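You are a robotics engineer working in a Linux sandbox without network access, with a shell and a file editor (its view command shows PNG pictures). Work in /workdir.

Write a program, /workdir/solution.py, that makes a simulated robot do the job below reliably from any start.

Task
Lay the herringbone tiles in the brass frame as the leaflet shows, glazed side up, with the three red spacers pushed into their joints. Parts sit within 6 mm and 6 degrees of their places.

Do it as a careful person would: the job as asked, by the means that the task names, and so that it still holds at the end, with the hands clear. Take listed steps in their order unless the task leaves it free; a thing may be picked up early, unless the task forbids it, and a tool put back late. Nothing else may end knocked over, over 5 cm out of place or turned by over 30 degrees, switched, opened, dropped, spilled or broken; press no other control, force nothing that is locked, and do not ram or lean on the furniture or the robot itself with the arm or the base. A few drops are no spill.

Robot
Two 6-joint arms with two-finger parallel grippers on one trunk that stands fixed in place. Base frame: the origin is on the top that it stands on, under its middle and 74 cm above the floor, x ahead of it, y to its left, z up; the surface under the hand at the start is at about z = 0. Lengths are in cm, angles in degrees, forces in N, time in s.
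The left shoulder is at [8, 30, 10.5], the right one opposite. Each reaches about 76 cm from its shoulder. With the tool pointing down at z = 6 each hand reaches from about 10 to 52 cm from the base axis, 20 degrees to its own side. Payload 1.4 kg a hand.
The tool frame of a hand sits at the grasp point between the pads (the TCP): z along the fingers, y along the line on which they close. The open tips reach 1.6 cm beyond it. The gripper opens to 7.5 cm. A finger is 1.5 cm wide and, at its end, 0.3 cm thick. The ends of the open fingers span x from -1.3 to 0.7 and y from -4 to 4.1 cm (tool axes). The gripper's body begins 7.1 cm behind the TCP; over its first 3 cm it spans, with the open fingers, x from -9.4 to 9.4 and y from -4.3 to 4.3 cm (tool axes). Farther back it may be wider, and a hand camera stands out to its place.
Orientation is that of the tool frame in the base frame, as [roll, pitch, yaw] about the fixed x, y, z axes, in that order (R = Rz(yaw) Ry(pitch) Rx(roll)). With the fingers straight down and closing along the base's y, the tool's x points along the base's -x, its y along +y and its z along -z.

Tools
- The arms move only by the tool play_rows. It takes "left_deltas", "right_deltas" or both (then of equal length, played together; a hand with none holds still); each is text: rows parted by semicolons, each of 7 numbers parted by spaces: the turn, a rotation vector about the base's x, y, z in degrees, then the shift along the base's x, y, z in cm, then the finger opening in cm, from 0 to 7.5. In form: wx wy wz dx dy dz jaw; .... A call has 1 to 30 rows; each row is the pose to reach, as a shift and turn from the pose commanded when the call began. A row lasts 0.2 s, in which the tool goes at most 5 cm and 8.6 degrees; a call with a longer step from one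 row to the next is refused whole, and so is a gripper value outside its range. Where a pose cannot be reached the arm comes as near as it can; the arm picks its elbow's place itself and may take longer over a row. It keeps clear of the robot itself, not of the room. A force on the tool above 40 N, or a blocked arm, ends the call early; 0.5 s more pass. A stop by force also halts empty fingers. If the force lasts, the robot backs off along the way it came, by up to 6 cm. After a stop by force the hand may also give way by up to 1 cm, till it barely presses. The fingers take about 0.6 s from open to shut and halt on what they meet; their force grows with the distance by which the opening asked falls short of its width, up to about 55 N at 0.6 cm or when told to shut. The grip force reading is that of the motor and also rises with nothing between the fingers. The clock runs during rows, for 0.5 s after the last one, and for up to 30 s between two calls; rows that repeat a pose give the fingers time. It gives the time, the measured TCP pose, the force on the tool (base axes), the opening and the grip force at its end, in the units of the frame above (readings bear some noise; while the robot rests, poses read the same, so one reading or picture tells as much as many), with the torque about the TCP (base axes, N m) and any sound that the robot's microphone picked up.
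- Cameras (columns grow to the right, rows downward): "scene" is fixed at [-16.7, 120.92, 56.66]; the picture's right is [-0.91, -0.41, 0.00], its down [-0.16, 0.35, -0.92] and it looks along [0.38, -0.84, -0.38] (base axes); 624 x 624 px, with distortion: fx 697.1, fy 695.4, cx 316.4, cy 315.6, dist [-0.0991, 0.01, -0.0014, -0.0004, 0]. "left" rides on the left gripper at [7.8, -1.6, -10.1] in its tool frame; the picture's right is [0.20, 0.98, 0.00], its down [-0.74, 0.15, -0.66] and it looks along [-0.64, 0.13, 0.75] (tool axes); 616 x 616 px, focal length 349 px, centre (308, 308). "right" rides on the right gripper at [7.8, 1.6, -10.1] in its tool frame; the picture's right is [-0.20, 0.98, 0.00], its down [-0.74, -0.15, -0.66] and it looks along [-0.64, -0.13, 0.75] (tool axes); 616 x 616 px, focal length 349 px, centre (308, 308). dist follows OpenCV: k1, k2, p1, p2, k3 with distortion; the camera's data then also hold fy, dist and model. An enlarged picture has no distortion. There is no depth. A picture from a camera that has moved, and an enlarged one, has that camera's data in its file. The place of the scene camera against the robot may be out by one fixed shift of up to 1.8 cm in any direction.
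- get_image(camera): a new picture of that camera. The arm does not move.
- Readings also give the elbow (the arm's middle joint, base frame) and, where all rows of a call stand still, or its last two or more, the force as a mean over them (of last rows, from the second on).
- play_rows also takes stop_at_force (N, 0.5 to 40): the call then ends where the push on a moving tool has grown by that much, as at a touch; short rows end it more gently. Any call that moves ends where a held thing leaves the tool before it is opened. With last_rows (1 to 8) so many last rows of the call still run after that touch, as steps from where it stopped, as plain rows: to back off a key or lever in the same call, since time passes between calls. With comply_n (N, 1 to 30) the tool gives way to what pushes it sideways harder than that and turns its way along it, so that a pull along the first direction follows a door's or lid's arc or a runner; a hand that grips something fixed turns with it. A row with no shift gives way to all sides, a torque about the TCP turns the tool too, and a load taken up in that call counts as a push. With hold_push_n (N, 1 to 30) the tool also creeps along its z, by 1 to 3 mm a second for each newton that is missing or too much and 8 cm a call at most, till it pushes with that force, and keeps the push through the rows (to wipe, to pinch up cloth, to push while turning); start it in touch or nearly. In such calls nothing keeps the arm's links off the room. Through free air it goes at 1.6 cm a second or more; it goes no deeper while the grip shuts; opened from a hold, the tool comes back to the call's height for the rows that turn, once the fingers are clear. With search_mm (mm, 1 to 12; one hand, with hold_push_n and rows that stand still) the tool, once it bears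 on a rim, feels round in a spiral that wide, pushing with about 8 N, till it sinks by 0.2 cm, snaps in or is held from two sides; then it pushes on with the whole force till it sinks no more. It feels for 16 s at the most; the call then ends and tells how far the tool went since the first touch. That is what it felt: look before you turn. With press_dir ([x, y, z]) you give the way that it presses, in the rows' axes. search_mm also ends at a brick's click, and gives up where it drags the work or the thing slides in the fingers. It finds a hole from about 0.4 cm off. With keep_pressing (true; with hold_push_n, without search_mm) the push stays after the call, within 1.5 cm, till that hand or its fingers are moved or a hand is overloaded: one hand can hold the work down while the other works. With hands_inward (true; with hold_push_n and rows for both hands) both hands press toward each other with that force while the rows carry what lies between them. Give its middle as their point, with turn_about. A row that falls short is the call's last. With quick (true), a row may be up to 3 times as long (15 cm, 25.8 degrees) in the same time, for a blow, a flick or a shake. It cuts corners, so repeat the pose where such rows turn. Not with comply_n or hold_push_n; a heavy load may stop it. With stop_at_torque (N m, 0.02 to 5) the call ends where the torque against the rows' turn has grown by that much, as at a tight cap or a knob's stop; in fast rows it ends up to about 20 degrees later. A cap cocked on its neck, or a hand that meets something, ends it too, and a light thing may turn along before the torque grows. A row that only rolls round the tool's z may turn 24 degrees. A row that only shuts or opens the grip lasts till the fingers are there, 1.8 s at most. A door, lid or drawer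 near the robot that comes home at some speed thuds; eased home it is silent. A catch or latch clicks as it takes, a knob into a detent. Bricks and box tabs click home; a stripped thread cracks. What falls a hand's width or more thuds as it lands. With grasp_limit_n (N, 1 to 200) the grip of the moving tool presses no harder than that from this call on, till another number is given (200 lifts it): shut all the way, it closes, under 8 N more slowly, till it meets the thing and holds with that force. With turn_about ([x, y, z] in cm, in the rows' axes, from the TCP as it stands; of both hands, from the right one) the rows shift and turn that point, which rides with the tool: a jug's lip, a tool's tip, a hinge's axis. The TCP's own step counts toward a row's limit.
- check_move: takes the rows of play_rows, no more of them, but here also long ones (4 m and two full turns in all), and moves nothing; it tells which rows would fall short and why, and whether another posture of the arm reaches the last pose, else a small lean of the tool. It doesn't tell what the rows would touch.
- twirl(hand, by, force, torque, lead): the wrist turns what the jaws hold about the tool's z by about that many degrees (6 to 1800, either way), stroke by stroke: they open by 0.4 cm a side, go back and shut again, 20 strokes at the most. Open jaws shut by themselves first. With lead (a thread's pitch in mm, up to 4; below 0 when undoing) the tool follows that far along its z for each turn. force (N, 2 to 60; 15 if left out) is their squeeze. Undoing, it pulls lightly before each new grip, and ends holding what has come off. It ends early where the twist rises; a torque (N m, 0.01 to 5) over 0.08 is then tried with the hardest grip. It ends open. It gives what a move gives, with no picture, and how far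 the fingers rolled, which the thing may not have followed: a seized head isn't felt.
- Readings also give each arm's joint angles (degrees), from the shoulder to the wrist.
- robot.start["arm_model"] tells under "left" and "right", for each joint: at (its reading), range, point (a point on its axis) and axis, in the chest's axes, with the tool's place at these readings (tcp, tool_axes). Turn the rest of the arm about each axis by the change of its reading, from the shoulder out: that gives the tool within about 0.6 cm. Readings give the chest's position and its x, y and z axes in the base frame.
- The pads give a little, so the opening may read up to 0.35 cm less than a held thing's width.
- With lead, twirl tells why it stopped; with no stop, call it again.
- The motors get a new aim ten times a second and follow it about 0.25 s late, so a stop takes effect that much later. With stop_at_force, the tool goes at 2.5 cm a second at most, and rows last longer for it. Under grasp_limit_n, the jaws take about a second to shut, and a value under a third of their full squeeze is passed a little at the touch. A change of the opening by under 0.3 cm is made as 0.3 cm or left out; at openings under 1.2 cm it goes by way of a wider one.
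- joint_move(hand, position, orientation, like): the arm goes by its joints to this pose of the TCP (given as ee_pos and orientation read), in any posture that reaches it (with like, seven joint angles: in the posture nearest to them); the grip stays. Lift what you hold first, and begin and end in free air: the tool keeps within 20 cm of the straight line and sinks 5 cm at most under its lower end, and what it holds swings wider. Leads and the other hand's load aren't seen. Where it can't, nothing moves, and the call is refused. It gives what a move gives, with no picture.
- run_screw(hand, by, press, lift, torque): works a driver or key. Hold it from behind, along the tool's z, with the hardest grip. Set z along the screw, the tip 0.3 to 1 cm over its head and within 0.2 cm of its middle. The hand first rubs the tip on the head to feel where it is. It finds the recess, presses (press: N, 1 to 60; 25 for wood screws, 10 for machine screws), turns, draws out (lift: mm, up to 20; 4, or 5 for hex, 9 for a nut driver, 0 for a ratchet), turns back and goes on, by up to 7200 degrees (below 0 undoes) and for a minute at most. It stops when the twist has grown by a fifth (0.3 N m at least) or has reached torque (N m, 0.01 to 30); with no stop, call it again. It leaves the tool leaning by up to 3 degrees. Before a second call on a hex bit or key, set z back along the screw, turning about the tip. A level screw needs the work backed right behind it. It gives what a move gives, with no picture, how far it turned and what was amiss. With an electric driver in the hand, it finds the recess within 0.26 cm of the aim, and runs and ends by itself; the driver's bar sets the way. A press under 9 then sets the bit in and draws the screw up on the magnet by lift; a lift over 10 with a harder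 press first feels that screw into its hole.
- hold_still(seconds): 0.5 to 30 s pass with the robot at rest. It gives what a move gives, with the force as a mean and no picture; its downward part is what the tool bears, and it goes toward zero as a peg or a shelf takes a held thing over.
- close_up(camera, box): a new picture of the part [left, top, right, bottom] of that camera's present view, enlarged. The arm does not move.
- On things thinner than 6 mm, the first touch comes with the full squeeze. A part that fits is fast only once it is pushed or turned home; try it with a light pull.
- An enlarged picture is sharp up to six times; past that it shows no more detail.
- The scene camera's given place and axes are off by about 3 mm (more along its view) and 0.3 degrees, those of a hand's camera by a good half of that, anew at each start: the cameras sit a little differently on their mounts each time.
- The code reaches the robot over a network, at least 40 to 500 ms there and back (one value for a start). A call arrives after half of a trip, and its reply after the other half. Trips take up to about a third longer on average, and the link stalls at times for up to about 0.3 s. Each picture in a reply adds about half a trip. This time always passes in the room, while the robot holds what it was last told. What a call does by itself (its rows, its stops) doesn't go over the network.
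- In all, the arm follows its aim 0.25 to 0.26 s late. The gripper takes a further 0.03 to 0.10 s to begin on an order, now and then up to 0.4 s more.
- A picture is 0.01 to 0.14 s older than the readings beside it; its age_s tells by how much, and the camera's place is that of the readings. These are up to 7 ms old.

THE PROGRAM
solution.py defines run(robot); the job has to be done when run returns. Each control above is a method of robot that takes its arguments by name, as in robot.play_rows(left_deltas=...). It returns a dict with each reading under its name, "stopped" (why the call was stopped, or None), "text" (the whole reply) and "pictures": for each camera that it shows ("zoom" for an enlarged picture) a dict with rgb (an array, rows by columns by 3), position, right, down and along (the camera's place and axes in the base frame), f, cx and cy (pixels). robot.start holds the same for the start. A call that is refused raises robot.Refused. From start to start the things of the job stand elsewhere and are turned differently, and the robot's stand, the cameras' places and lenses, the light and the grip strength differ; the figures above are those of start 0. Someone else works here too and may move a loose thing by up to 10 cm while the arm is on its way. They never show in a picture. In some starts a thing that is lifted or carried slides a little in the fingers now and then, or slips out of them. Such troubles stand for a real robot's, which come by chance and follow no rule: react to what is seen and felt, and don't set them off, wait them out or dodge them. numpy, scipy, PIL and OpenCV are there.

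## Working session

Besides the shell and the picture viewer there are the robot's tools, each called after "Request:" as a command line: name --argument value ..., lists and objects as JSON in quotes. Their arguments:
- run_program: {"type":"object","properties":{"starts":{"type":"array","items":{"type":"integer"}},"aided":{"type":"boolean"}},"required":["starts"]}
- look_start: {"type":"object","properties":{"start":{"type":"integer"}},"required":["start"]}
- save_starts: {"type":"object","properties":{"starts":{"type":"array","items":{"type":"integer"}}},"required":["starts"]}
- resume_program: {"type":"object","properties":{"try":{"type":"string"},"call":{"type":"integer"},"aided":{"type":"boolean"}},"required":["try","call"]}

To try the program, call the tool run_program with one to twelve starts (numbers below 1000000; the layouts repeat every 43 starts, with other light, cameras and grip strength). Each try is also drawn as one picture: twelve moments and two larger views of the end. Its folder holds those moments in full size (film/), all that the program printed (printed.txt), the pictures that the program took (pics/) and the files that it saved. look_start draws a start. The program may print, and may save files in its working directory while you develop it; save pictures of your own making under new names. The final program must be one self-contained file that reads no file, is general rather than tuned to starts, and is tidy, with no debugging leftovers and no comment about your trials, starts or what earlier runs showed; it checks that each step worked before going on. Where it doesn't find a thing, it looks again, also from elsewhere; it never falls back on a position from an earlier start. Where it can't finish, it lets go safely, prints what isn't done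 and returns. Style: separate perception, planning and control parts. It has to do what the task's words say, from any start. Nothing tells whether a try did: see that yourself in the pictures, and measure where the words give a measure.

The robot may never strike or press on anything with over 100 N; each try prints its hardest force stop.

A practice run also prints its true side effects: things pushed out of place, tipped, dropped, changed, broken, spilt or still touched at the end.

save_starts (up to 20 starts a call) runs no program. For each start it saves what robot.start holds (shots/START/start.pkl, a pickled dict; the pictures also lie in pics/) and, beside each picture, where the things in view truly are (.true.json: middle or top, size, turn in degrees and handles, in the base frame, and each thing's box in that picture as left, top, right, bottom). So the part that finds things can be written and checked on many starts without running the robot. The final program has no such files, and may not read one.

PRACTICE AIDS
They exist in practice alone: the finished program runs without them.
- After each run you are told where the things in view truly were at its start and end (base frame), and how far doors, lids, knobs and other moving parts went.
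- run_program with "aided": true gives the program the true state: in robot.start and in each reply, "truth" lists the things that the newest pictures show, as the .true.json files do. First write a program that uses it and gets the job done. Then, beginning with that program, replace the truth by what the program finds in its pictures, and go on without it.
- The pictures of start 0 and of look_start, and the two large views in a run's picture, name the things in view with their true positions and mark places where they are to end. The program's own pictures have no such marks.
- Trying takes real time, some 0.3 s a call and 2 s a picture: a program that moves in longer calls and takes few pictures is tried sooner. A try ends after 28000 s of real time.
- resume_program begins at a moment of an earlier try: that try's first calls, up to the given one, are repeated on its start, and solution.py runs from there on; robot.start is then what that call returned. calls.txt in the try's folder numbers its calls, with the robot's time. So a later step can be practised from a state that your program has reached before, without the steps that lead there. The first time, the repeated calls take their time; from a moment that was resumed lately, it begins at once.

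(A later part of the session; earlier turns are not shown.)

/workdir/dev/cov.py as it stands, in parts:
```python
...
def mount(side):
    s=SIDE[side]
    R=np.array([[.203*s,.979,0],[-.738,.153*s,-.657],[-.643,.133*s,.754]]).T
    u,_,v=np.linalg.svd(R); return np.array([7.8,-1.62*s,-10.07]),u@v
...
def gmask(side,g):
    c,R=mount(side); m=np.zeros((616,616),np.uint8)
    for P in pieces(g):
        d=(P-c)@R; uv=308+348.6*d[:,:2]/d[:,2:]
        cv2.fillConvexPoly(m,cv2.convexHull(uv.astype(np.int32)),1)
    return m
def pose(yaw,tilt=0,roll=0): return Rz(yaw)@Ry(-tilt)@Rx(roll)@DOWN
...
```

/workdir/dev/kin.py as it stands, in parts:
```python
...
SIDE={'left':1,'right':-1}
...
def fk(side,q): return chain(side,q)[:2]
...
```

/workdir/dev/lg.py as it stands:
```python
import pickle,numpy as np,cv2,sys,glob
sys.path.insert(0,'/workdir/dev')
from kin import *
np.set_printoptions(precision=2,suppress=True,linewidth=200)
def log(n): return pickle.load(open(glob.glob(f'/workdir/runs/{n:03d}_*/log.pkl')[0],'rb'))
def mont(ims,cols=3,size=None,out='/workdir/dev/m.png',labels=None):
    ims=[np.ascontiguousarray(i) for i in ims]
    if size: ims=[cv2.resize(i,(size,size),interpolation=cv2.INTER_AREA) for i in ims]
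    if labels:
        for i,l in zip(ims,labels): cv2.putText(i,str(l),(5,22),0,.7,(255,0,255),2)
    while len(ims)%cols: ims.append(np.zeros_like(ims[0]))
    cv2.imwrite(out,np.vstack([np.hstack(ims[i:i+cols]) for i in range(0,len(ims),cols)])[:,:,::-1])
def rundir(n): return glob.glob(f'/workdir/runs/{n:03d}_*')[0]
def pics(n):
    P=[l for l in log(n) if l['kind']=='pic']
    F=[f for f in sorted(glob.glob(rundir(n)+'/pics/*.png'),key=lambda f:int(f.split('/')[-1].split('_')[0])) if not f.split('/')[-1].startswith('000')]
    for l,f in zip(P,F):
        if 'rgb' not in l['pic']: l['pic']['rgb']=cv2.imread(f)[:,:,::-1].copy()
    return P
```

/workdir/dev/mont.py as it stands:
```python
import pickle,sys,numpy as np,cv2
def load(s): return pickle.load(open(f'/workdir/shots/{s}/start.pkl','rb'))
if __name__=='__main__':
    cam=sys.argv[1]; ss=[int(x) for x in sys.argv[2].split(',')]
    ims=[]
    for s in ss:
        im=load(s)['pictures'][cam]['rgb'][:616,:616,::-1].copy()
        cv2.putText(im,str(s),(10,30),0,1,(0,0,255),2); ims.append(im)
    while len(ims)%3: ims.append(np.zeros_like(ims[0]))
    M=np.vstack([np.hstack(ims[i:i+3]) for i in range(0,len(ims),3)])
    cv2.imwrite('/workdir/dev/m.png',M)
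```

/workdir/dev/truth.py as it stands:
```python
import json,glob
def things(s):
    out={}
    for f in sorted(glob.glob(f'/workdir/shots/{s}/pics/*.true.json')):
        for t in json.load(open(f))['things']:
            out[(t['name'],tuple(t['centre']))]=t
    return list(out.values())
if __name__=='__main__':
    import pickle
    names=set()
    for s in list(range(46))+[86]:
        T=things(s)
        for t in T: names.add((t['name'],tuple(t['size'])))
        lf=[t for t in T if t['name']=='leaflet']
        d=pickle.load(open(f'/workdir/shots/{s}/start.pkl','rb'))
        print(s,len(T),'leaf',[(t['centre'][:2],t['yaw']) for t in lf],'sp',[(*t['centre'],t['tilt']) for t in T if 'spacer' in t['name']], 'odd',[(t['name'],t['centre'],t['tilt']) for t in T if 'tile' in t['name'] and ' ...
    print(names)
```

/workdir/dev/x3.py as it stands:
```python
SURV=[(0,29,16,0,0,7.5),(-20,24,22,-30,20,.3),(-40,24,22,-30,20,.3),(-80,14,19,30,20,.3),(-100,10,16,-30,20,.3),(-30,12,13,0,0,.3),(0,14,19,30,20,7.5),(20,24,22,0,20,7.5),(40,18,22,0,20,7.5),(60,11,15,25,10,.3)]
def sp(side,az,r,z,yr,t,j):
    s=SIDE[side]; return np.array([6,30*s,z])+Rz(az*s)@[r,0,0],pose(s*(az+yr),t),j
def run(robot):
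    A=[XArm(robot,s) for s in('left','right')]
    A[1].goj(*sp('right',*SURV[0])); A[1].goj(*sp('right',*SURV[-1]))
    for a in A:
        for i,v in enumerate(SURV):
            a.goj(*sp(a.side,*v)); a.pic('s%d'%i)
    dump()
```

Request:
run_program --starts '[7,15,36,41,28,10]' --aided true

```text
start 7: the program ran to its end; ended at 61 s after 42 calls; force stops 0; side effects: none; picture: runs/008_start7/film.png
truly, at the start (base frame, cm): long teal tile middle [39.2, 4.4, 0.6], turned 43.0 degrees; long teal tile middle [28.2, 6.0, 0.6], turned -89.0 degrees; long teal tile middle [12.8, 11.8, 0.6], turned -157.0 degrees; square teal tile middle [66.4, -2.8, 0.6], turned -144.0 degrees; square teal tile middle [19.8, 23.6, 0.6], turned 125.0 degrees; long white tile middle [36.7, -45.8, 0.6], turned -134.0 degrees; long white tile middle [31.2, -62.0, 0.6], turned 71.0 degrees; long white tile middle [13.4, -59.5, 0.6], turned 110.0 degrees; square white tile middle [23.6, -44.3, 0.6], turned 73.0 degrees; square white tile middle [40.4, -57.5, 0.6], turned -17.0 degrees; red tile spacer middle [65.8, -0.9, 2.5], turned -19.0 degrees; red tile spacer middle [24.2, -2.5, 1.4], turned -163.0 degrees; red tile spacer middle [29.9, 9.4, 2.5], turned -65.0 degrees; leaflet middle [58.8, -41.0, 13.3], turned -98.0 degrees; thinset carton middle [67.0, 21.0, 7.0], turned -82.0 degrees; toe kick clip middle [14.6, 59.9, 1.2], turned -84.0 degrees
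truly, at the end (base frame, cm): long teal tile middle [39.2, 4.4, 0.6], turned 43.0 degrees; long teal tile middle [12.8, 11.8, 0.6], turned -157.0 degrees; square teal tile middle [66.4, -2.8, 0.6], turned -144.0 degrees; square teal tile middle [19.8, 23.6, 0.6], turned 125.0 degrees; long white tile middle [36.7, -45.8, 0.6], turned -134.0 degrees; long white tile middle [31.2, -62.0, 0.6], turned 71.0 degrees; long white tile middle [13.4, -59.5, 0.6], turned 110.0 degrees; square white tile middle [23.6, -44.3, 0.6], turned 73.0 degrees; square white tile middle [40.4, -57.5, 0.6], turned -17.0 degrees; toe kick clip middle [14.6, 59.9, 1.2], turned -84.0 degrees; toe kick clip middle [5.1, 60.0, 1.2], turned -90.0 degrees

start 15: the program ran to its end; ended at 60 s after 42 calls; force stops 0; side effects: none; picture: runs/008_start15/film.png
truly, at the start (base frame, cm): long teal tile middle [1.0, 11.8, 0.6], turned -18.0 degrees; long teal tile middle [19.8, 32.6, 0.6], turned -46.0 degrees; long teal tile middle [-4.5, 21.5, 0.6], turned -172.0 degrees; square teal tile middle [18.4, 20.9, 0.6], turned -145.0 degrees; square teal tile middle [15.7, 43.8, 0.6], turned -179.0 degrees; long white tile middle [-0.6, -16.2, 0.6], turned -107.0 degrees; long white tile middle [13.7, -17.6, 0.6], turned -9.0 degrees; long white tile middle [24.0, -42.3, 0.6], turned -150.0 degrees; square white tile middle [27.1, -30.9, 0.6], turned 36.0 degrees; square white tile middle [30.9, -16.5, 0.6], turned 52.0 degrees; red tile spacer middle [40.4, 31.6, 1.4], turned -5.0 degrees; red tile spacer middle [13.2, 4.1, 2.7], turned 176.0 degrees; red tile spacer middle [24.3, 1.0, 2.7], turned -45.0 degrees; thinset carton middle [52.0, 46.0, 7.0], turned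 -82.0 degrees; leaflet middle [49.1, 0.3, 13.3], turned -94.0 degrees
truly, at the end (base frame, cm): long teal tile middle [1.0, 11.8, 0.6], turned -18.0 degrees; long teal tile middle [19.8, 32.6, 0.6], turned -46.0 degrees; long teal tile middle [-4.5, 21.5, 0.6], turned -172.0 degrees; square teal tile middle [18.4, 20.9, 0.6], turned -145.0 degrees; square teal tile middle [15.7, 43.8, 0.6], turned -179.0 degrees; long white tile middle [-0.6, -16.2, 0.6], turned -107.0 degrees; long white tile middle [13.7, -17.6, 0.6], turned -9.0 degrees; long white tile middle [24.0, -42.3, 0.6], turned -150.0 degrees; square white tile middle [27.1, -30.9, 0.6], turned 36.0 degrees; red tile spacer middle [40.4, 31.6, 1.4], turned -5.0 degrees; red tile spacer middle [13.2, 4.1, 2.7], turned 176.0 degrees; thinset carton middle [52.0, 46.0, 7.0], turned -82.0 degrees

start 36: the program ran to its end; ended at 69 s after 42 calls; force stops 0; side effects: none; picture: runs/008_start36/film.png
truly, at the start (base frame, cm): long teal tile middle [51.1, 65.2, 0.6], turned 80.0 degrees; long teal tile middle [29.0, 63.5, 0.6], turned 60.0 degrees; long teal tile middle [15.2, 38.9, 0.6], turned 11.0 degrees; square teal tile middle [34.2, 41.0, 0.6], turned -9.0 degrees; square teal tile middle [62.0, 52.2, 0.6], turned -4.0 degrees; long white tile middle [24.9, 2.6, 0.6], turned -1.0 degrees; long white tile middle [11.8, 13.2, 0.6], turned 169.0 degrees; square white tile middle [40.0, -10.2, 0.6], turned -136.0 degrees; red tile spacer middle [21.6, 63.3, 1.2], turned -78.0 degrees; red tile spacer middle [26.2, 52.1, 1.2], turned 77.0 degrees; red tile spacer middle [56.5, 63.7, 1.2], turned 119.0 degrees
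truly, at the end (base frame, cm): long teal tile middle [51.1, 65.2, 0.6], turned 80.0 degrees; long teal tile middle [29.0, 63.5, 0.6], turned 60.0 degrees; long teal tile middle [15.2, 38.9, 0.6], turned 11.0 degrees; square teal tile middle [34.2, 41.0, 0.6], turned -9.0 degrees; square teal tile middle [62.0, 52.2, 0.6], turned -4.0 degrees; long white tile middle [24.9, 2.6, 0.6], turned -1.0 degrees; long white tile middle [11.8, 13.2, 0.6], turned 169.0 degrees; square white tile middle [39.7, 6.9, 0.6], turned 130.0 degrees; square white tile middle [40.0, -10.2, 0.6], turned -136.0 degrees; red tile spacer middle [21.6, 63.3, 1.2], turned -78.0 degrees; red tile spacer middle [26.2, 52.1, 1.2], turned 77.0 degrees; red tile spacer middle [56.5, 63.7, 1.2], turned 119.0 degrees

start 41: the program ran to its end; ended at 64 s after 42 calls; force stops 0; side effects: none; picture: runs/008_start41/film.png
truly, at the start (base frame, cm): long teal tile middle [28.5, 54.7, 0.6], turned -47.0 degrees; long teal tile middle [46.4, 68.0, 0.6], turned -154.0 degrees; long teal tile middle [20.1, 40.2, 0.6], turned -105.0 degrees; square teal tile middle [16.3, 67.5, 0.6], turned -122.0 degrees; square teal tile middle [44.1, 56.3, 0.6], turned 98.0 degrees; long white tile middle [29.7, -4.0, 0.6], turned -33.0 degrees; long white tile middle [11.4, -0.3, 0.6], turned -63.0 degrees; long white tile middle [32.4, 8.5, 0.6], turned -15.0 degrees; square white tile middle [43.4, 4.6, 0.6], turned -66.0 degrees; red tile spacer middle [22.0, 50.5, 1.2], turned -117.0 degrees; red tile spacer middle [53.5, 62.9, 1.2], turned 118.0 degrees
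truly, at the end (base frame, cm): long teal tile middle [28.5, 54.7, 0.6], turned -47.0 degrees; long teal tile middle [46.4, 68.0, 0.6], turned -154.0 degrees; long teal tile middle [20.1, 40.2, 0.6], turned -105.0 degrees; square teal tile middle [16.3, 67.5, 0.6], turned -122.0 degrees; square teal tile middle [44.1, 56.3, 0.6], turned 98.0 degrees; long white tile middle [11.4, -0.3, 0.6], turned -63.0 degrees; long white tile middle [32.4, 8.5, 0.6], turned -15.0 degrees; square white tile middle [41.7, -3.6, 0.6], turned 77.0 degrees; square white tile middle [43.4, 4.6, 0.6], turned -66.0 degrees; red tile spacer middle [43.2, 50.5, 1.4], turned 2.0 degrees; red tile spacer middle [22.0, 50.5, 1.2], turned -117.0 degrees; red tile spacer middle [53.5, 62.9, 1.2], turned 118.0 degrees

start 28: the program ran to its end; ended at 64 s after 42 calls; force stops 0; side effects: none; picture: runs/008_start28/film.png
truly, at the start (base frame, cm): long teal tile middle [47.3, 37.3, 0.6], turned 81.0 degrees; long teal tile middle [61.9, 14.6, 0.6], turned -119.0 degrees; long teal tile middle [43.6, 21.2, 0.6], turned 80.0 degrees; square teal tile middle [25.1, 47.3, 0.6], turned 102.0 degrees; square teal tile middle [65.4, 25.1, 0.6], turned 151.0 degrees; long white tile middle [15.9, -22.5, 0.6], turned 96.0 degrees; long white tile middle [52.4, -46.0, 0.6], turned -117.0 degrees; long white tile middle [12.4, -42.1, 0.6], turned 49.0 degrees; square white tile middle [40.9, -35.2, 0.6], turned 13.0 degrees; square white tile middle [15.8, 0.7, 0.6], turned -20.0 degrees; red tile spacer middle [49.0, 10.3, 1.4], turned -44.0 degrees; red tile spacer middle [27.0, 9.9, 1.2], turned 52.0 degrees; red tile spacer middle [45.0, 24.3, 2.3], turned -67.0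 degrees; leaflet middle [62.4, -15.4, 13.3], turned -83.0 degrees; thinset carton middle [67.0, 41.0, 7.0], turned -82.0 degrees
truly, at the end (base frame, cm): long teal tile middle [47.3, 37.3, 0.6], turned 81.0 degrees; long teal tile middle [43.6, 21.2, 0.6], turned 80.0 degrees; square teal tile middle [25.1, 47.3, 0.6], turned 102.0 degrees; long white tile middle [15.9, -22.5, 0.6], turned 96.0 degrees; long white tile middle [52.4, -46.0, 0.6], turned -117.0 degrees; long white tile middle [12.4, -42.1, 0.6], turned 49.0 degrees; square white tile middle [40.9, -35.2, 0.6], turned 13.0 degrees; square white tile middle [15.8, 0.7, 0.6], turned -20.0 degrees; red tile spacer middle [49.0, 10.3, 1.4], turned -44.0 degrees

start 10: the program ran to its end; ended at 62 s after 42 calls; force stops 0; side effects: none; picture: runs/008_start10/film.png
truly, at the start (base frame, cm): long teal tile middle [21.8, 40.5, 0.6], turned 9.0 degrees; long teal tile middle [35.8, 32.4, 0.6], turned 175.0 degrees; long teal tile middle [42.3, 57.6, 0.6], turned -50.0 degrees; square teal tile middle [12.2, 13.5, 0.6], turned -95.0 degrees; square teal tile middle [63.6, 42.6, 0.6], turned -8.0 degrees; long white tile middle [31.0, -5.1, 0.6], turned 81.0 degrees; long white tile middle [21.4, -16.5, 0.6], turned -3.0 degrees; long white tile middle [41.8, -2.4, 0.6], turned -3.0 degrees; square white tile middle [10.1, 1.3, 0.6], turned 85.0 degrees; square white tile middle [31.5, -22.8, 0.6], turned 15.0 degrees; red tile spacer middle [38.4, 15.2, 2.7], turned -27.0 degrees; red tile spacer middle [37.4, 55.9, 1.4], turned 111.0 degrees; red tile spacer middle [34.3, 38.9, 1.2], turned 145.0 degrees; toe kick clip middle [5.1, 100.0, 1.2], turned -90.0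 degrees
truly, at the end (base frame, cm): long teal tile middle [21.8, 40.5, 0.6], turned 9.0 degrees; long teal tile middle [35.8, 32.4, 0.6], turned 175.0 degrees; long teal tile middle [42.3, 57.6, 0.6], turned -50.0 degrees; square teal tile middle [12.2, 13.5, 0.6], turned -95.0 degrees; square teal tile middle [63.6, 42.6, 0.6], turned -8.0 degrees; long white tile middle [31.0, -5.1, 0.6], turned 81.0 degrees; long white tile middle [21.4, -16.5, 0.6], turned -3.0 degrees; long white tile middle [41.8, -2.4, 0.6], turned -3.0 degrees; square white tile middle [10.1, 1.3, 0.6], turned 85.0 degrees; red tile spacer middle [38.4, 15.2, 2.7], turned -27.0 degrees; red tile spacer middle [37.4, 55.9, 1.4], turned 111.0 degrees; red tile spacer middle [34.3, 38.9, 1.2], turned 145.0 degrees
```

```bash
cd /workdir; ls runs; cat runs/0{08,09,10,11,12,13}*/printed.txt | head -30
```

```text
002_start1
005_start4
006_start4
007_start4
008_start10
008_start15
008_start28
008_start36
008_start41
008_start7cat: 'runs/009*/printed.txt': No such file or directory
cat: 'runs/010*/printed.txt': No such file or directory
cat: 'runs/011*/printed.txt': No such file or directory
cat: 'runs/012*/printed.txt': No such file or directory
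cat: 'runs/013*/printed.txt': No such file or directory
```

```bash
cd /workdir; python3 - <<'E'
import re
s=open('dev/lg.py').read()
s=s.replace("def log(n): return pickle.load(open(glob.glob(f'/workdir/runs/{n:03d}_*/log.pkl')[0],'rb'))","def log(n): return pickle.load(open(rundir(n)+'/log.pkl','rb'))")
s=s.replace("def rundir(n): return glob.glob(f'/workdir/runs/{n:03d}_*')[0]","def rundir(n): return n if isinstance(n,str) else f'/workdir/runs/{n[0]:03d}_start{n[1]}' if isinstance(n,tuple) else glob.glob(f'/workdir/runs/{n:03d}_*')[0]")
open('dev/lg.py','w').write(s)
import sys; sys.path.insert(0,'/workdir/dev')
from lg import *
P=pics((8,28)); mont([l['pic']['rgb'] for l in P],cols=5,size=380)
E
cat runs/008*/printed.txt | head
```

```text
(no output)
```

View /workdir/dev/m.png

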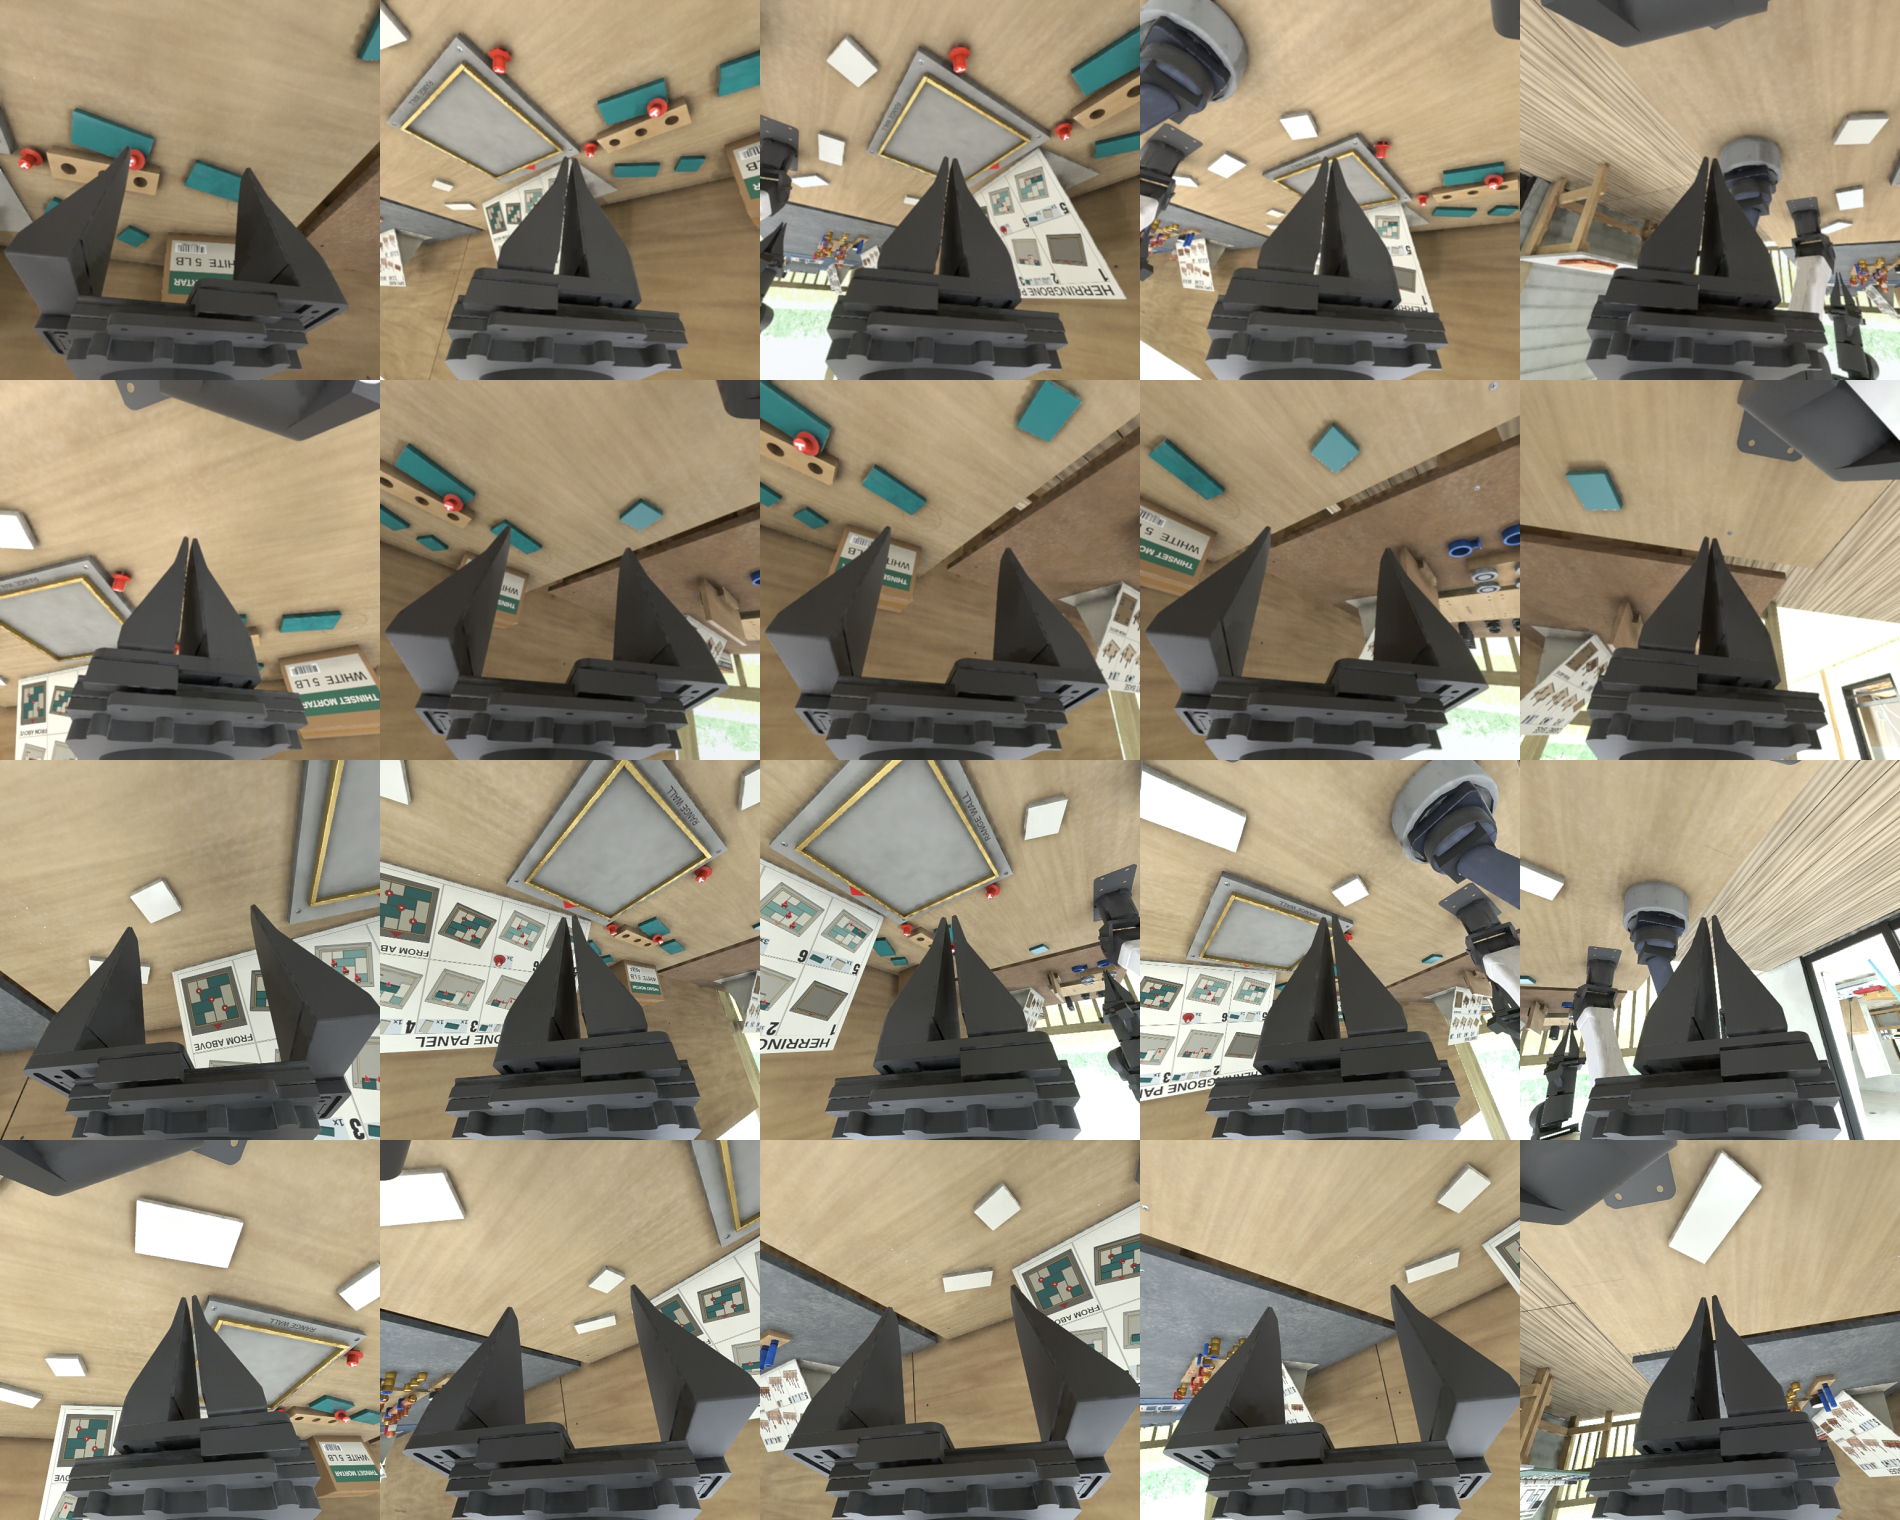

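```bash
cd /workdir
cd dev; cat > col.py <<'E'
from lg import *
from mont import load
from cov import gmask
import json
D={k:[] for k in['teal','white','red','wood']}
for s in range(46):
    d=load(s)
    for side in SIDE:
        im=cv2.blur(d['pictures'][side]['rgb'].astype(float),(3,3))+3; m=cv2.dilate(gmask(side,7.5),np.ones((15,15)))
        a=np.log(im[...,0]/im[...,1]); b=np.log(im[...,2]/im[...,1]); v=np.log(im[...,1])
        w=(m==0)&(a-b>.25)&(a-b<.75)&(a<.35)&(a>-.05); w[300:]=0
        W=np.array([np.median(x[w]) for x in(a,b,v)]); D['wood'].append(W)
        for t in json.load(open(f'/workdir/shots/{s}/pics/000_{side}.true.json'))['things']:
            if 'box' in t and 'tile' in t['name']:
                x0,y0,x1,y1=t['box']; u,vv=(x0+x1)//2,(y0+y1)//2
                if min(x0,y0)<2 or x1>612 or m[vv,u]: continue
                k='red' if 'red' in t['name'] else 'teal' if 'teal' in t['name'] else 'white'
                c=np.array([a[vv,u],b[vv,u],v[vv,u]]); D[k].append(np.r_[c,c-W])
for k,v in D.items(): print(k,len(v)); print(np.percentile(v,[0,3,50,97,100],axis=0))
E
python3 col.py
python3 - <<'E'
import sys; sys.path.insert(0,'/workdir/dev')
from lg import *
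from mont import load
mont([load(s)['pictures']['left' if s%2 else 'right']['rgb'][:440] for s in range(8,32)],cols=6,size=300)
E
```

```text
teal 56
[[-0.93 -0.07  4.28 -1.06  0.18 -0.71]
 [-0.88 -0.06  4.48 -1.    0.2  -0.44]
 [-0.72  0.    4.83 -0.86  0.24 -0.2 ]
 [-0.19  0.05  5.15 -0.31  0.26  0.09]
 [ 0.12  0.06  5.27 -0.01  0.27  0.24]]
white 44
[[-0.07 -0.13  5.05 -0.13  0.17  0.14]
 [-0.03 -0.12  5.11 -0.12  0.17  0.16]
 [ 0.   -0.05  5.36 -0.11  0.18  0.38]
 [ 0.07 -0.    5.55 -0.1   0.2   0.47]
 [ 0.08  0.    5.55 -0.1   0.22  0.5 ]]
red 45
[[-0.01 -0.61  3.24 -0.11 -0.37 -1.6 ]
 [ 0.62 -0.52  3.64  0.49 -0.29 -1.41]
 [ 1.08 -0.26  4.02  0.98 -0.04 -0.94]
 [ 1.23 -0.09  4.75  1.12  0.14 -0.23]
 [ 1.36 -0.02  5.46  1.21  0.21  0.45]]
wood 92
[[ 0.06 -0.32  4.73]
 [ 0.08 -0.29  4.83]
 [ 0.12 -0.23  5.01]
 [ 0.18 -0.19  5.16]
 [ 0.2  -0.18  5.22]]
```

View /workdir/dev/m.png

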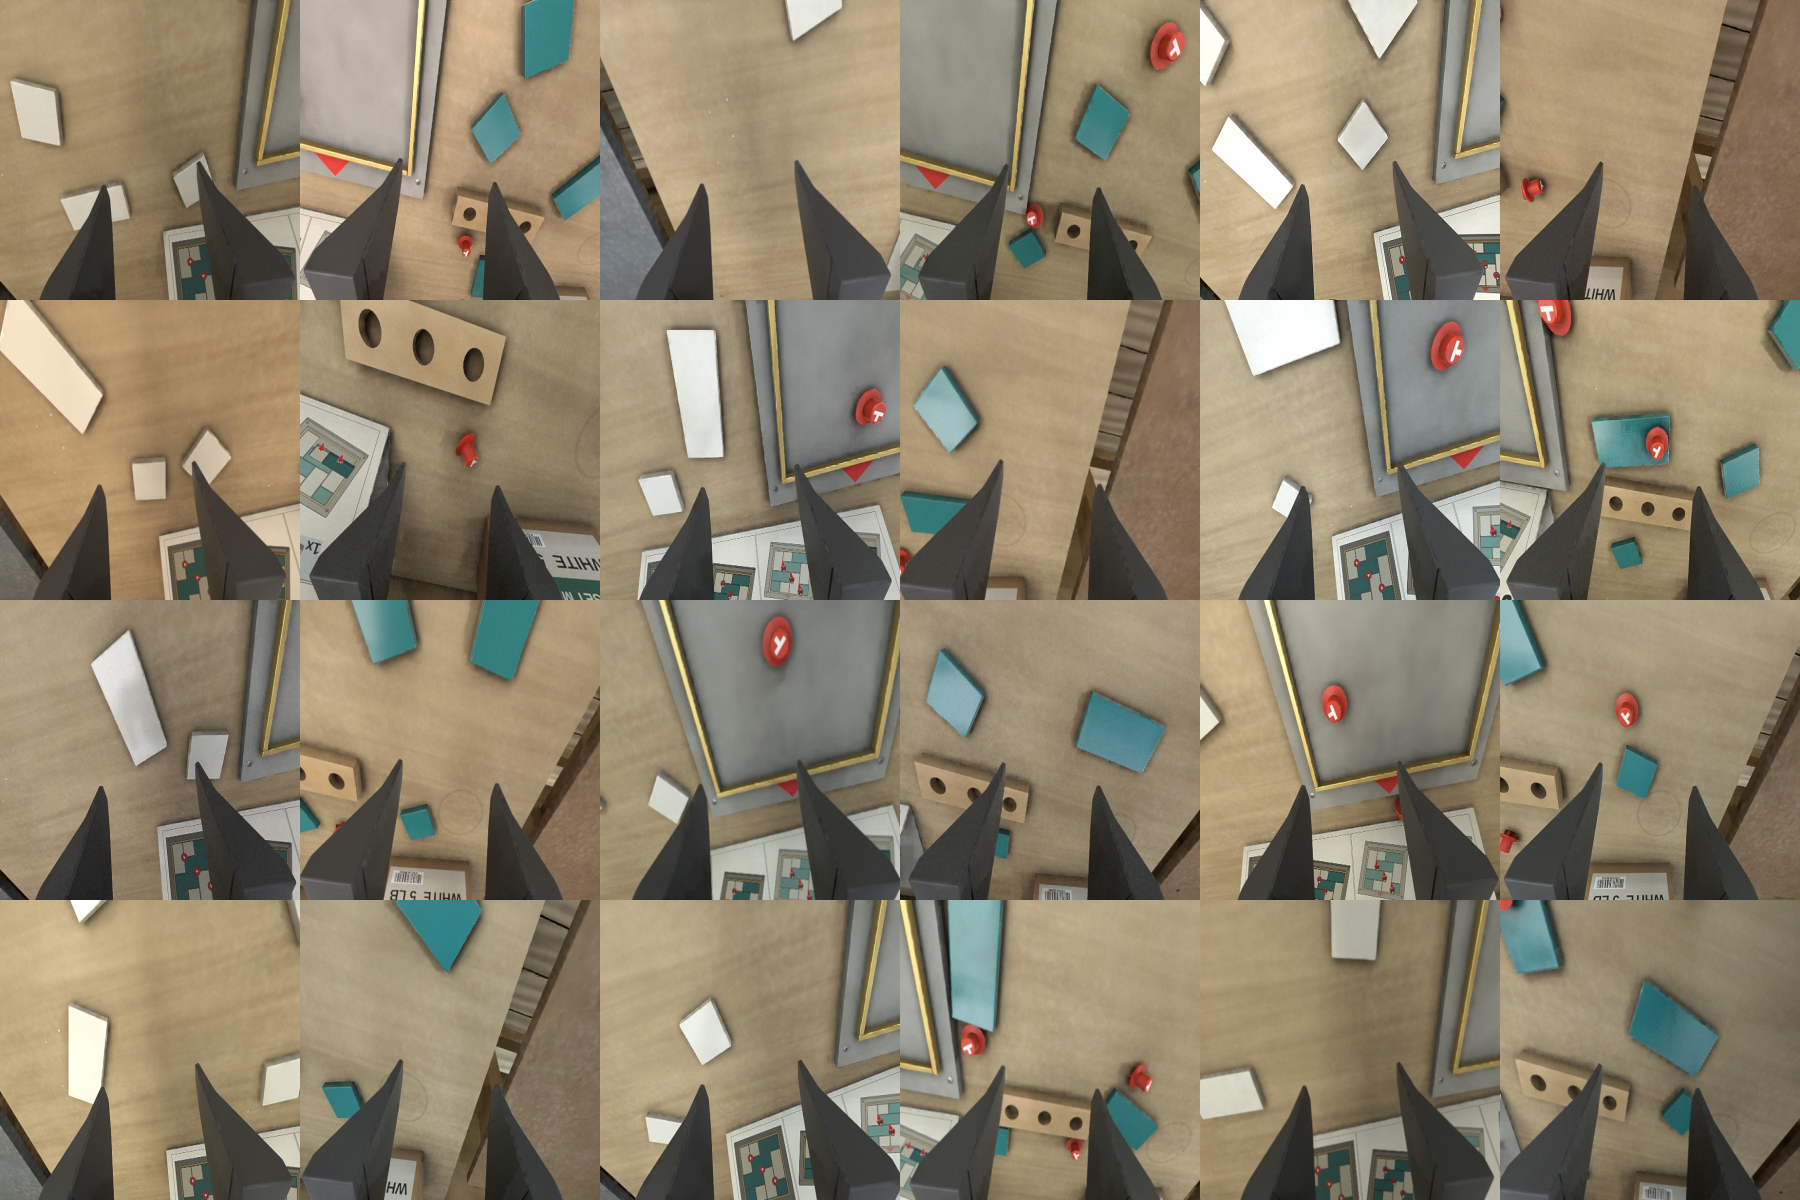

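```bash
cd /workdir; mkdir -p src
cat > src/p0_head.py <<'E'
"""Lays the herringbone panel with a two-armed robot.

Parts: geometry and the robot's model, perception, planning, control, and the job itself.
Lengths are in cm and angles in degrees, in the robot's base frame unless stated otherwise.
"""
import itertools
from collections import namedtuple
from functools import cached_property

import cv2
import numpy as np
from scipy.ndimage import map_coordinates
from scipy.optimize import least_squares
from scipy.spatial.transform import Rotation

# ======================================================================================
# The things of the job
# ======================================================================================

TILE_WIDTH, TILE_LENGTH, TILE_THICK, JOINT = 4.8, 9.9, 1.1, 0.3
PITCH = TILE_WIDTH + JOINT
BOARD_HALF, BOARD_TOP = 12.83, 1.3
RIM_INNER, RIM_OUTER, RIM_TOP = 10.35, 10.9, 2.18
LAID_TOP = BOARD_TOP + TILE_THICK
ARROW = np.array([11.6, 0.0, BOARD_TOP])

# The leaflet's pattern in the order of its steps. The frame's x points to the red arrow;
# rows count from the arrow's side and columns from the left, in cells.
Slot = namedtuple("Slot", "step colour long row column yaw")
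SLOTS = [
    Slot(2, "teal", False, 0.5, 0.5, 0), Slot(2, "white", False, 0.5, 2.5, 0),
    Slot(2, "teal", False, 0.5, 3.5, 0), Slot(2, "white", True, 1.0, 1.5, 0),
    Slot(3, "teal", True, 1.5, 3.0, 90), Slot(3, "white", True, 2.0, 0.5, 0),
    Slot(4, "teal", True, 2.5, 2.0, 90), Slot(4, "white", True, 3.0, 3.5, 0),
    Slot(5, "teal", True, 3.5, 1.0, 90), Slot(5, "white", False, 3.5, 2.5, 0),
]
# The joints that take a spacer; yaw is the way in which the stem of its T points.
Junction = namedtuple("Junction", "row column yaw")
JUNCTIONS = [Junction(1, 1, 90), Junction(2, 2, 0), Junction(3, 3, 90)]

E
cat > src/p1_geometry.py <<'E'
# ======================================================================================
# Geometry
# ======================================================================================

UP = np.array([0.0, 0.0, 1.0])
DOWN = np.diag([-1.0, 1.0, -1.0])


def rotation(vector):
    """The rotation matrix of a rotation vector in degrees."""
    return Rotation.from_rotvec(np.radians(vector)).as_matrix()


def rotation_vector(matrix):
    return np.degrees(Rotation.from_matrix(matrix).as_rotvec())


def about_x(angle):
    return rotation(np.multiply.outer(angle, [1.0, 0.0, 0.0]))


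def about_y(angle):
    return rotation(np.multiply.outer(angle, [0.0, 1.0, 0.0]))


def about_z(angle):
    return rotation(np.multiply.outer(angle, UP))


def unit(vector):
    return vector / np.maximum(np.linalg.norm(vector, axis=-1, keepdims=True), 1e-9)


def norm(vector):
    return np.linalg.norm(vector, axis=-1)


def wrap(angle, period=360.0):
    return (angle + period / 2) % period - period / 2


def heading(vector):
    return np.degrees(np.arctan2(vector[..., 1], vector[..., 0]))


def angle_between(a, b):
    return np.degrees(np.arccos(np.clip((unit(a) * unit(b)).sum(-1), -1, 1)))


def grid(*axes):
    """All combinations of the given values, one to a row."""
    return np.stack(np.meshgrid(*axes, indexing="ij"), -1).reshape(-1, len(axes)).astype(float)


class Pose:
    """A rigid placement, or an array of them: position p and rotation R."""

    def __init__(self, p=(0.0, 0.0, 0.0), R=np.eye(3)):
        self.p, self.R = np.array(p, float), np.array(R, float)
        if self.p.shape[:-1] != self.R.shape[:-2]:
            shape = np.broadcast_shapes(self.p.shape[:-1], self.R.shape[:-2])
            self.p = np.broadcast_to(self.p, shape + (3,))
            self.R = np.broadcast_to(self.R, shape + (3, 3))

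    def __matmul__(self, other):
        return Pose(self.p + (self.R @ other.p[..., None])[..., 0], self.R @ other.R)

    def __getitem__(self, index):
        return Pose(self.p[index], self.R[index])

    def __len__(self):
        return len(self.p)

    @staticmethod
    def stack(poses):
        return Pose([pose.p for pose in poses], [pose.R for pose in poses])

    @property
    def inverse(self):
        back = np.swapaxes(self.R, -1, -2)
        return Pose(-(back @ self.p[..., None])[..., 0], back)

    @property
    def yaw(self):
        return heading(self.R[..., :, 0])

    @property
    def tilt(self):
        return np.degrees(np.arccos(np.clip(self.R[..., 2, 2], -1, 1)))

    def apply(self, points):
        """Points of this frame in the outer one; an array of poses gives a set for each."""
        points = np.asarray(points, float)
        if self.p.ndim == 1:
            return points @ self.R.T + self.p
        return points @ np.swapaxes(self.R, -1, -2) + self.p[..., None, :]

    def local(self, points):
        return (np.asarray(points, float) - self.p) @ self.R

    def shifted(self, shift):
        return Pose(self.p + shift, self.R)

    def raised(self, height):
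        return self.shifted(UP * height)

    def nudged(self, step):
        """Shifted by step[:3] and turned about its own origin by step[3:], in the outer axes."""
        return Pose(self.p + step[:3], rotation(step[3:]) @ self.R)

    def step_to(self, other):
        return np.r_[other.p - self.p, rotation_vector(other.R @ self.R.T)]


def flat_pose(x, y, z, yaw):
    return Pose(np.stack(np.broadcast_arrays(x, y, z), -1), about_z(yaw))


def cell_pose(row, column, z, yaw):
    """A place of the pattern, in the frame's axes."""
    return flat_pose((2 - row) * PITCH, (2 - column) * PITCH, z, yaw)


class Box:
    def __init__(self, pose, half):
        self.pose, self.half = pose, np.array(half, float)

    @property
    def corners(self):
        return self.pose.apply(grid([-1, 1], [-1, 1], [-1, 1]) * self.half)

    def distance(self, points):
        """Signed distance of points from the box."""
        over = np.abs(self.pose.local(points)) - self.half
        return norm(np.maximum(over, 0)) + np.minimum(over.max(-1), 0)

    def hides(self, eye, points):
        """Which points lie behind the box as seen from the eye."""
        start = self.pose.local(eye)
        ray = self.pose.local(points) - start
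        ray = np.where(np.abs(ray) < 1e-9, 1e-9, ray)
        a, b = (-self.half - start) / ray, (self.half - start) / ray
        enter, leave = np.minimum(a, b).max(-1), np.maximum(a, b).min(-1)
        return (enter < leave) & (enter < 1) & (leave > 0)


# ======================================================================================
# The robot's model
# ======================================================================================

SIGN = {"left": 1, "right": -1}
JOINT_LOW = np.array([-148.0, -88.0, 24.0, -88.0, 2.0, -118.0])
JOINT_HIGH = np.array([173.0, 118.0, 175.0, 88.0, 178.0, 118.0])
UPPER_ARM, FOREARM, FOREARM_RISE, WRIST_LINK = 26.4, 24.5, 6.0, 7.4
WRIST_TO_TCP = np.array([4.4, 0.0, 16.625])
TIP = 1.6
WIDE_OPEN = 7.5
CAMERA_AT = np.array([7.8, -1.62, -10.07])
# Cross-sections of a finger in the tool's axes: z, least x, greatest x, thickness.
FINGER = np.array([(TIP, -0.5, 0.45, 0.25), (0.0, -1.5, 0.65, 0.55), (-2.0, -3.2, 0.75, 1.25),
                   (-4.0, -7.0, 0.85, 2.15), (-6.6, -9.2, 0.9, 2.25)])


def shoulder(side):
    return np.array([6.0, 30.0 * SIGN[side], 10.5])


def arm_frames(side, q):
    """The frames of turret, upper arm, forearm, wrist link, wrist and tool at joint angles q."""
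    s, q = -SIGN[side], np.asarray(q, float)
    turret = Pose(shoulder(side), about_z(s * q[..., 0]))
    upper = turret @ Pose([2.0, 0, 0], about_y(q[..., 1]))
    fore = upper @ Pose([0, 0, UPPER_ARM], about_y(q[..., 2] - 90))
    link = fore @ Pose([FOREARM, 0, FOREARM_RISE], about_y(q[..., 3]))
    wrist = link @ Pose([WRIST_LINK, 0, 0], about_z(s * (90 - q[..., 4])) @ about_x(s * q[..., 5]))
    tool = wrist @ Pose(R=about_y(90.0)) @ Pose(WRIST_TO_TCP)
    return turret, upper, fore, link, wrist, tool


def tool_pose(side, q):
    return arm_frames(side, q)[-1]


def joint_angles(side, pose):
    """The joint angles that give a tool pose; NaN where it is out of reach."""
    s = -SIGN[side]
    wrist = pose.p - pose.R @ WRIST_TO_TCP - shoulder(side)
    azimuth = heading(wrist)
    axes = about_z(-azimuth) @ pose.R
    y, z = axes[..., 1], axes[..., 2]
    pitch = np.arctan2(z[..., 0], z[..., 2]) % (2 * np.pi) - np.pi / 2
    swing = np.arcsin(np.clip(z[..., 1], -1, 1))
    sin, cos = np.sin(pitch), np.cos(pitch)
    roll = np.arctan2(sin * y[..., 0] + cos * y[..., 2],
                      np.cos(swing) * y[..., 1] - np.sin(swing) * (cos * y[..., 0] - sin * y[..., 2]))
    out = norm(wrist[..., :2]) - 2.0 - WRIST_LINK * cos
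    high = wrist[..., 2] + WRIST_LINK * sin
    span, fore = np.hypot(out, high), np.hypot(FOREARM, FOREARM_RISE)
    with np.errstate(invalid="ignore"):
        inner = np.arccos((UPPER_ARM ** 2 + fore ** 2 - span ** 2) / (2 * UPPER_ARM * fore))
        lift = np.arccos((UPPER_ARM ** 2 + span ** 2 - fore ** 2) / (2 * UPPER_ARM * span))
    q2 = np.degrees(np.arctan2(out, high) - lift)
    q3 = 180 - np.degrees(inner - np.arctan2(FOREARM_RISE, FOREARM))
    return np.stack([s * azimuth, q2, q3, np.degrees(pitch) - q2 - q3 + 90,
                     90 - s * np.degrees(swing), s * np.degrees(roll)], -1)


def joint_margin(q):
    """How far the joints are from their ends; negative where a pose is out of reach."""
    return np.nan_to_num(np.minimum(q - JOINT_LOW, JOINT_HIGH - q).min(-1), nan=-99.0)


def hand_turn(yaw, lean=0.0):
    """Fingers down, the camera looking towards yaw; a positive lean points the fingers that way."""
    return about_z(yaw) @ about_y(-np.asarray(lean, float)) @ DOWN


def polar_pose(side, azimuth, radius, z, yaw, lean):
    """A tool pose about the arm's own axis; angles count outwards, the yaw from the azimuth."""
    s = SIGN[side]
    return Pose(shoulder(side) * [1, 1, 0] + about_z(s * azimuth) @ [radius, 0, z],
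                hand_turn(s * (azimuth + yaw), lean))


def gripper_hulls(gap):
    """Corner points of convex pieces that make up the gripper, in the tool's axes."""
    hulls = []
    for s in (1, -1):
        rings = [grid([x0, x1], [s * gap / 2, s * (gap / 2 + thick)], [z]) for z, x0, x1, thick in FINGER]
        hulls += [np.vstack(pair) for pair in zip(rings, rings[1:])]
    return hulls + [grid([-9.4, 1.0], [-3.9, 3.9], [-6.5, -8.3]), grid([-8, -1], [-3.2, 3.2], [-8, -14])]


def arm_balls(side, q):
    """Centres and radii of balls that cover an arm from its turret to the gripper's motor."""
    turret, upper, fore, link, wrist, _ = arm_frames(side, q)
    parts = [(turret, [[0, 0, -6], [1, 0, -1]], 5.0),
             (upper, np.linspace([0, 0, 4], [0, 0, UPPER_ARM], 6), 4.2),
             (fore, np.linspace([4, 0, FOREARM_RISE], [FOREARM, 0, FOREARM_RISE], 6), 3.8),
             (link, [[3.5, 0, 3], [WRIST_LINK, 0, 6]], 4.2),
             (wrist, [[0, 0, 0], [3.5, 0, 0], [7, 0, 0]], 3.5)]
    centres = np.concatenate([frame.apply(points) for frame, points, _ in parts], axis=-2)
    return centres, np.concatenate([np.full(len(points), radius) for _, points, radius in parts])


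E
cat > dev/build.sh <<'E'
#!/bin/bash
# build.sh          -> dev/sol.py (module for offline tests)
# build.sh dev [x]  -> also solution.py with dev hooks (and an experiment file)
# build.sh final    -> also the plain solution.py
cd /workdir; cat src/p*.py > dev/sol.py
if [ "$1" = dev ]; then cat src/p*.py dev/hooks.py $2 > solution.py; fi
if [ "$1" = final ]; then cat src/p*.py > solution.py; fi
E
chmod +x dev/build.sh; dev/build.sh; cd dev; python3 - <<'E'
from sol import *
import kin
np.set_printoptions(precision=2,suppress=True)
q=np.array([[20,30,80,60,100,40.],[-50,-20,140,20,60,-100],[10,50,60,80,120,10]])
for s in SIGN:
    P=tool_pose(s,q); print(abs(joint_angles(s,P)-q).max(), abs(P.p[1]-kin.fk(s,q[1])[0]).max(), abs(P.R[1]-kin.fk(s,q[1])[1]).max(), arm_balls(s,q)[0].shape, arm_balls(s,q[0])[0].shape)
E
python3 - <<'E'
import sys; sys.path.insert(0,'/workdir/dev')
from lg import *
from mont import load
from cov import mount
# fingertip statistics
def tip(im,u,v):
    g=cv2.resize(im[v-14:v+16,u-15:u+15].astype(np.float32).mean(2),None,fx=4,fy=4,interpolation=cv2.INTER_CUBIC)
    dark=np.percentile(g[90:],15); light=np.median(g[:16]); 
    if light<1.6*dark: return None
    m=(g<(dark+light)/2).astype(np.uint8); n,lab=cv2.connectedComponents(m); k=np.bincount(lab[-1][m[-1]>0]).argmax()
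    ys,xs=np.nonzero(lab==k); return np.array([xs[:16*40].mean(),ys[:16*40].mean()])/4+.125+[u-15,v-14]
for side in SIDE:
    c,R=mount(side); rows=[]
    e=[308+348.6*d[:2]/d[2] for d in [(np.array([.3,y,1.5])-c)@R for y in(-3.87,3.87)]]
    for s in range(46):
        d=load(s); p=d['pictures'][side]; T=Ro.from_euler('xyz',d[side+'_orientation'],degrees=True).as_matrix()
        t=[tip(p['rgb'],int(u),int(v)) for u,v in e]
        if any(x is None for x in t): continue
        g=[308+348.6*dd[:2]/dd[2] for dd in [(T@np.array([.3,y,1.5])+d[side+'_ee_pos']-p['position'])@np.stack([p['right'],p['down'],p['along']],1) for y in(-3.87,3.87)]]
        rows.append(np.r_[t[0],t[1],g[0],g[1]])
    r=np.array(rows); print(side,len(r),np.median(r,0),r.std(0),[round(np.corrcoef(r[:,i],r[:,i+4])[0,1],2) for i in range(4)])
    m=np.median(r,0)
    for k,y in enumerate((-3.87,3.87)):
        d=R@np.r_[(m[2*k:2*k+2]-308)/348.6,1]; print('  at y',c+d*(y-c[1])/d[1],' at z1.4',c+d*(1.4-c[2])/d[2])
E
```

```text
2.842170943040401e-14 1.7763568394002505e-14 4.996003610813204e-16 (3, 19, 3) (19, 3)
2.842170943040401e-14 1.7763568394002505e-14 4.996003610813204e-16 (3, 19, 3) (19, 3)
left 39 [206.81 239.59 404.61 273.49 210.22 244.19 403.06 277.59] [3.73 3.21 5.16 4.12 1.84 1.44 1.77 1.23] [np.float64(-0.1), np.float64(-0.2), np.float64(0.11), np.float64(0.06)]
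  at y [ 0.87 -3.87  0.9 ]  at z1.4 [ 0.56 -3.97  1.4 ]
  at y [0.55 3.87 1.48]  at z1.4 [0.6  3.83 1.4 ]
right 38 [210.4  273.82 407.22 239.11 214.03 278.27 406.62 244.7 ] [4.27 3.6  3.59 2.97 2.47 1.58 2.52 1.82] [np.float64(0.07), np.float64(-0.08), np.float64(0.2), np.float64(-0.21)]
  at y [ 0.61 -3.87  1.38]  at z1.4 [ 0.6  -3.88  1.4 ]
  at y [0.69 3.87 1.25]  at z1.4 [0.6 3.9 1.4]
```

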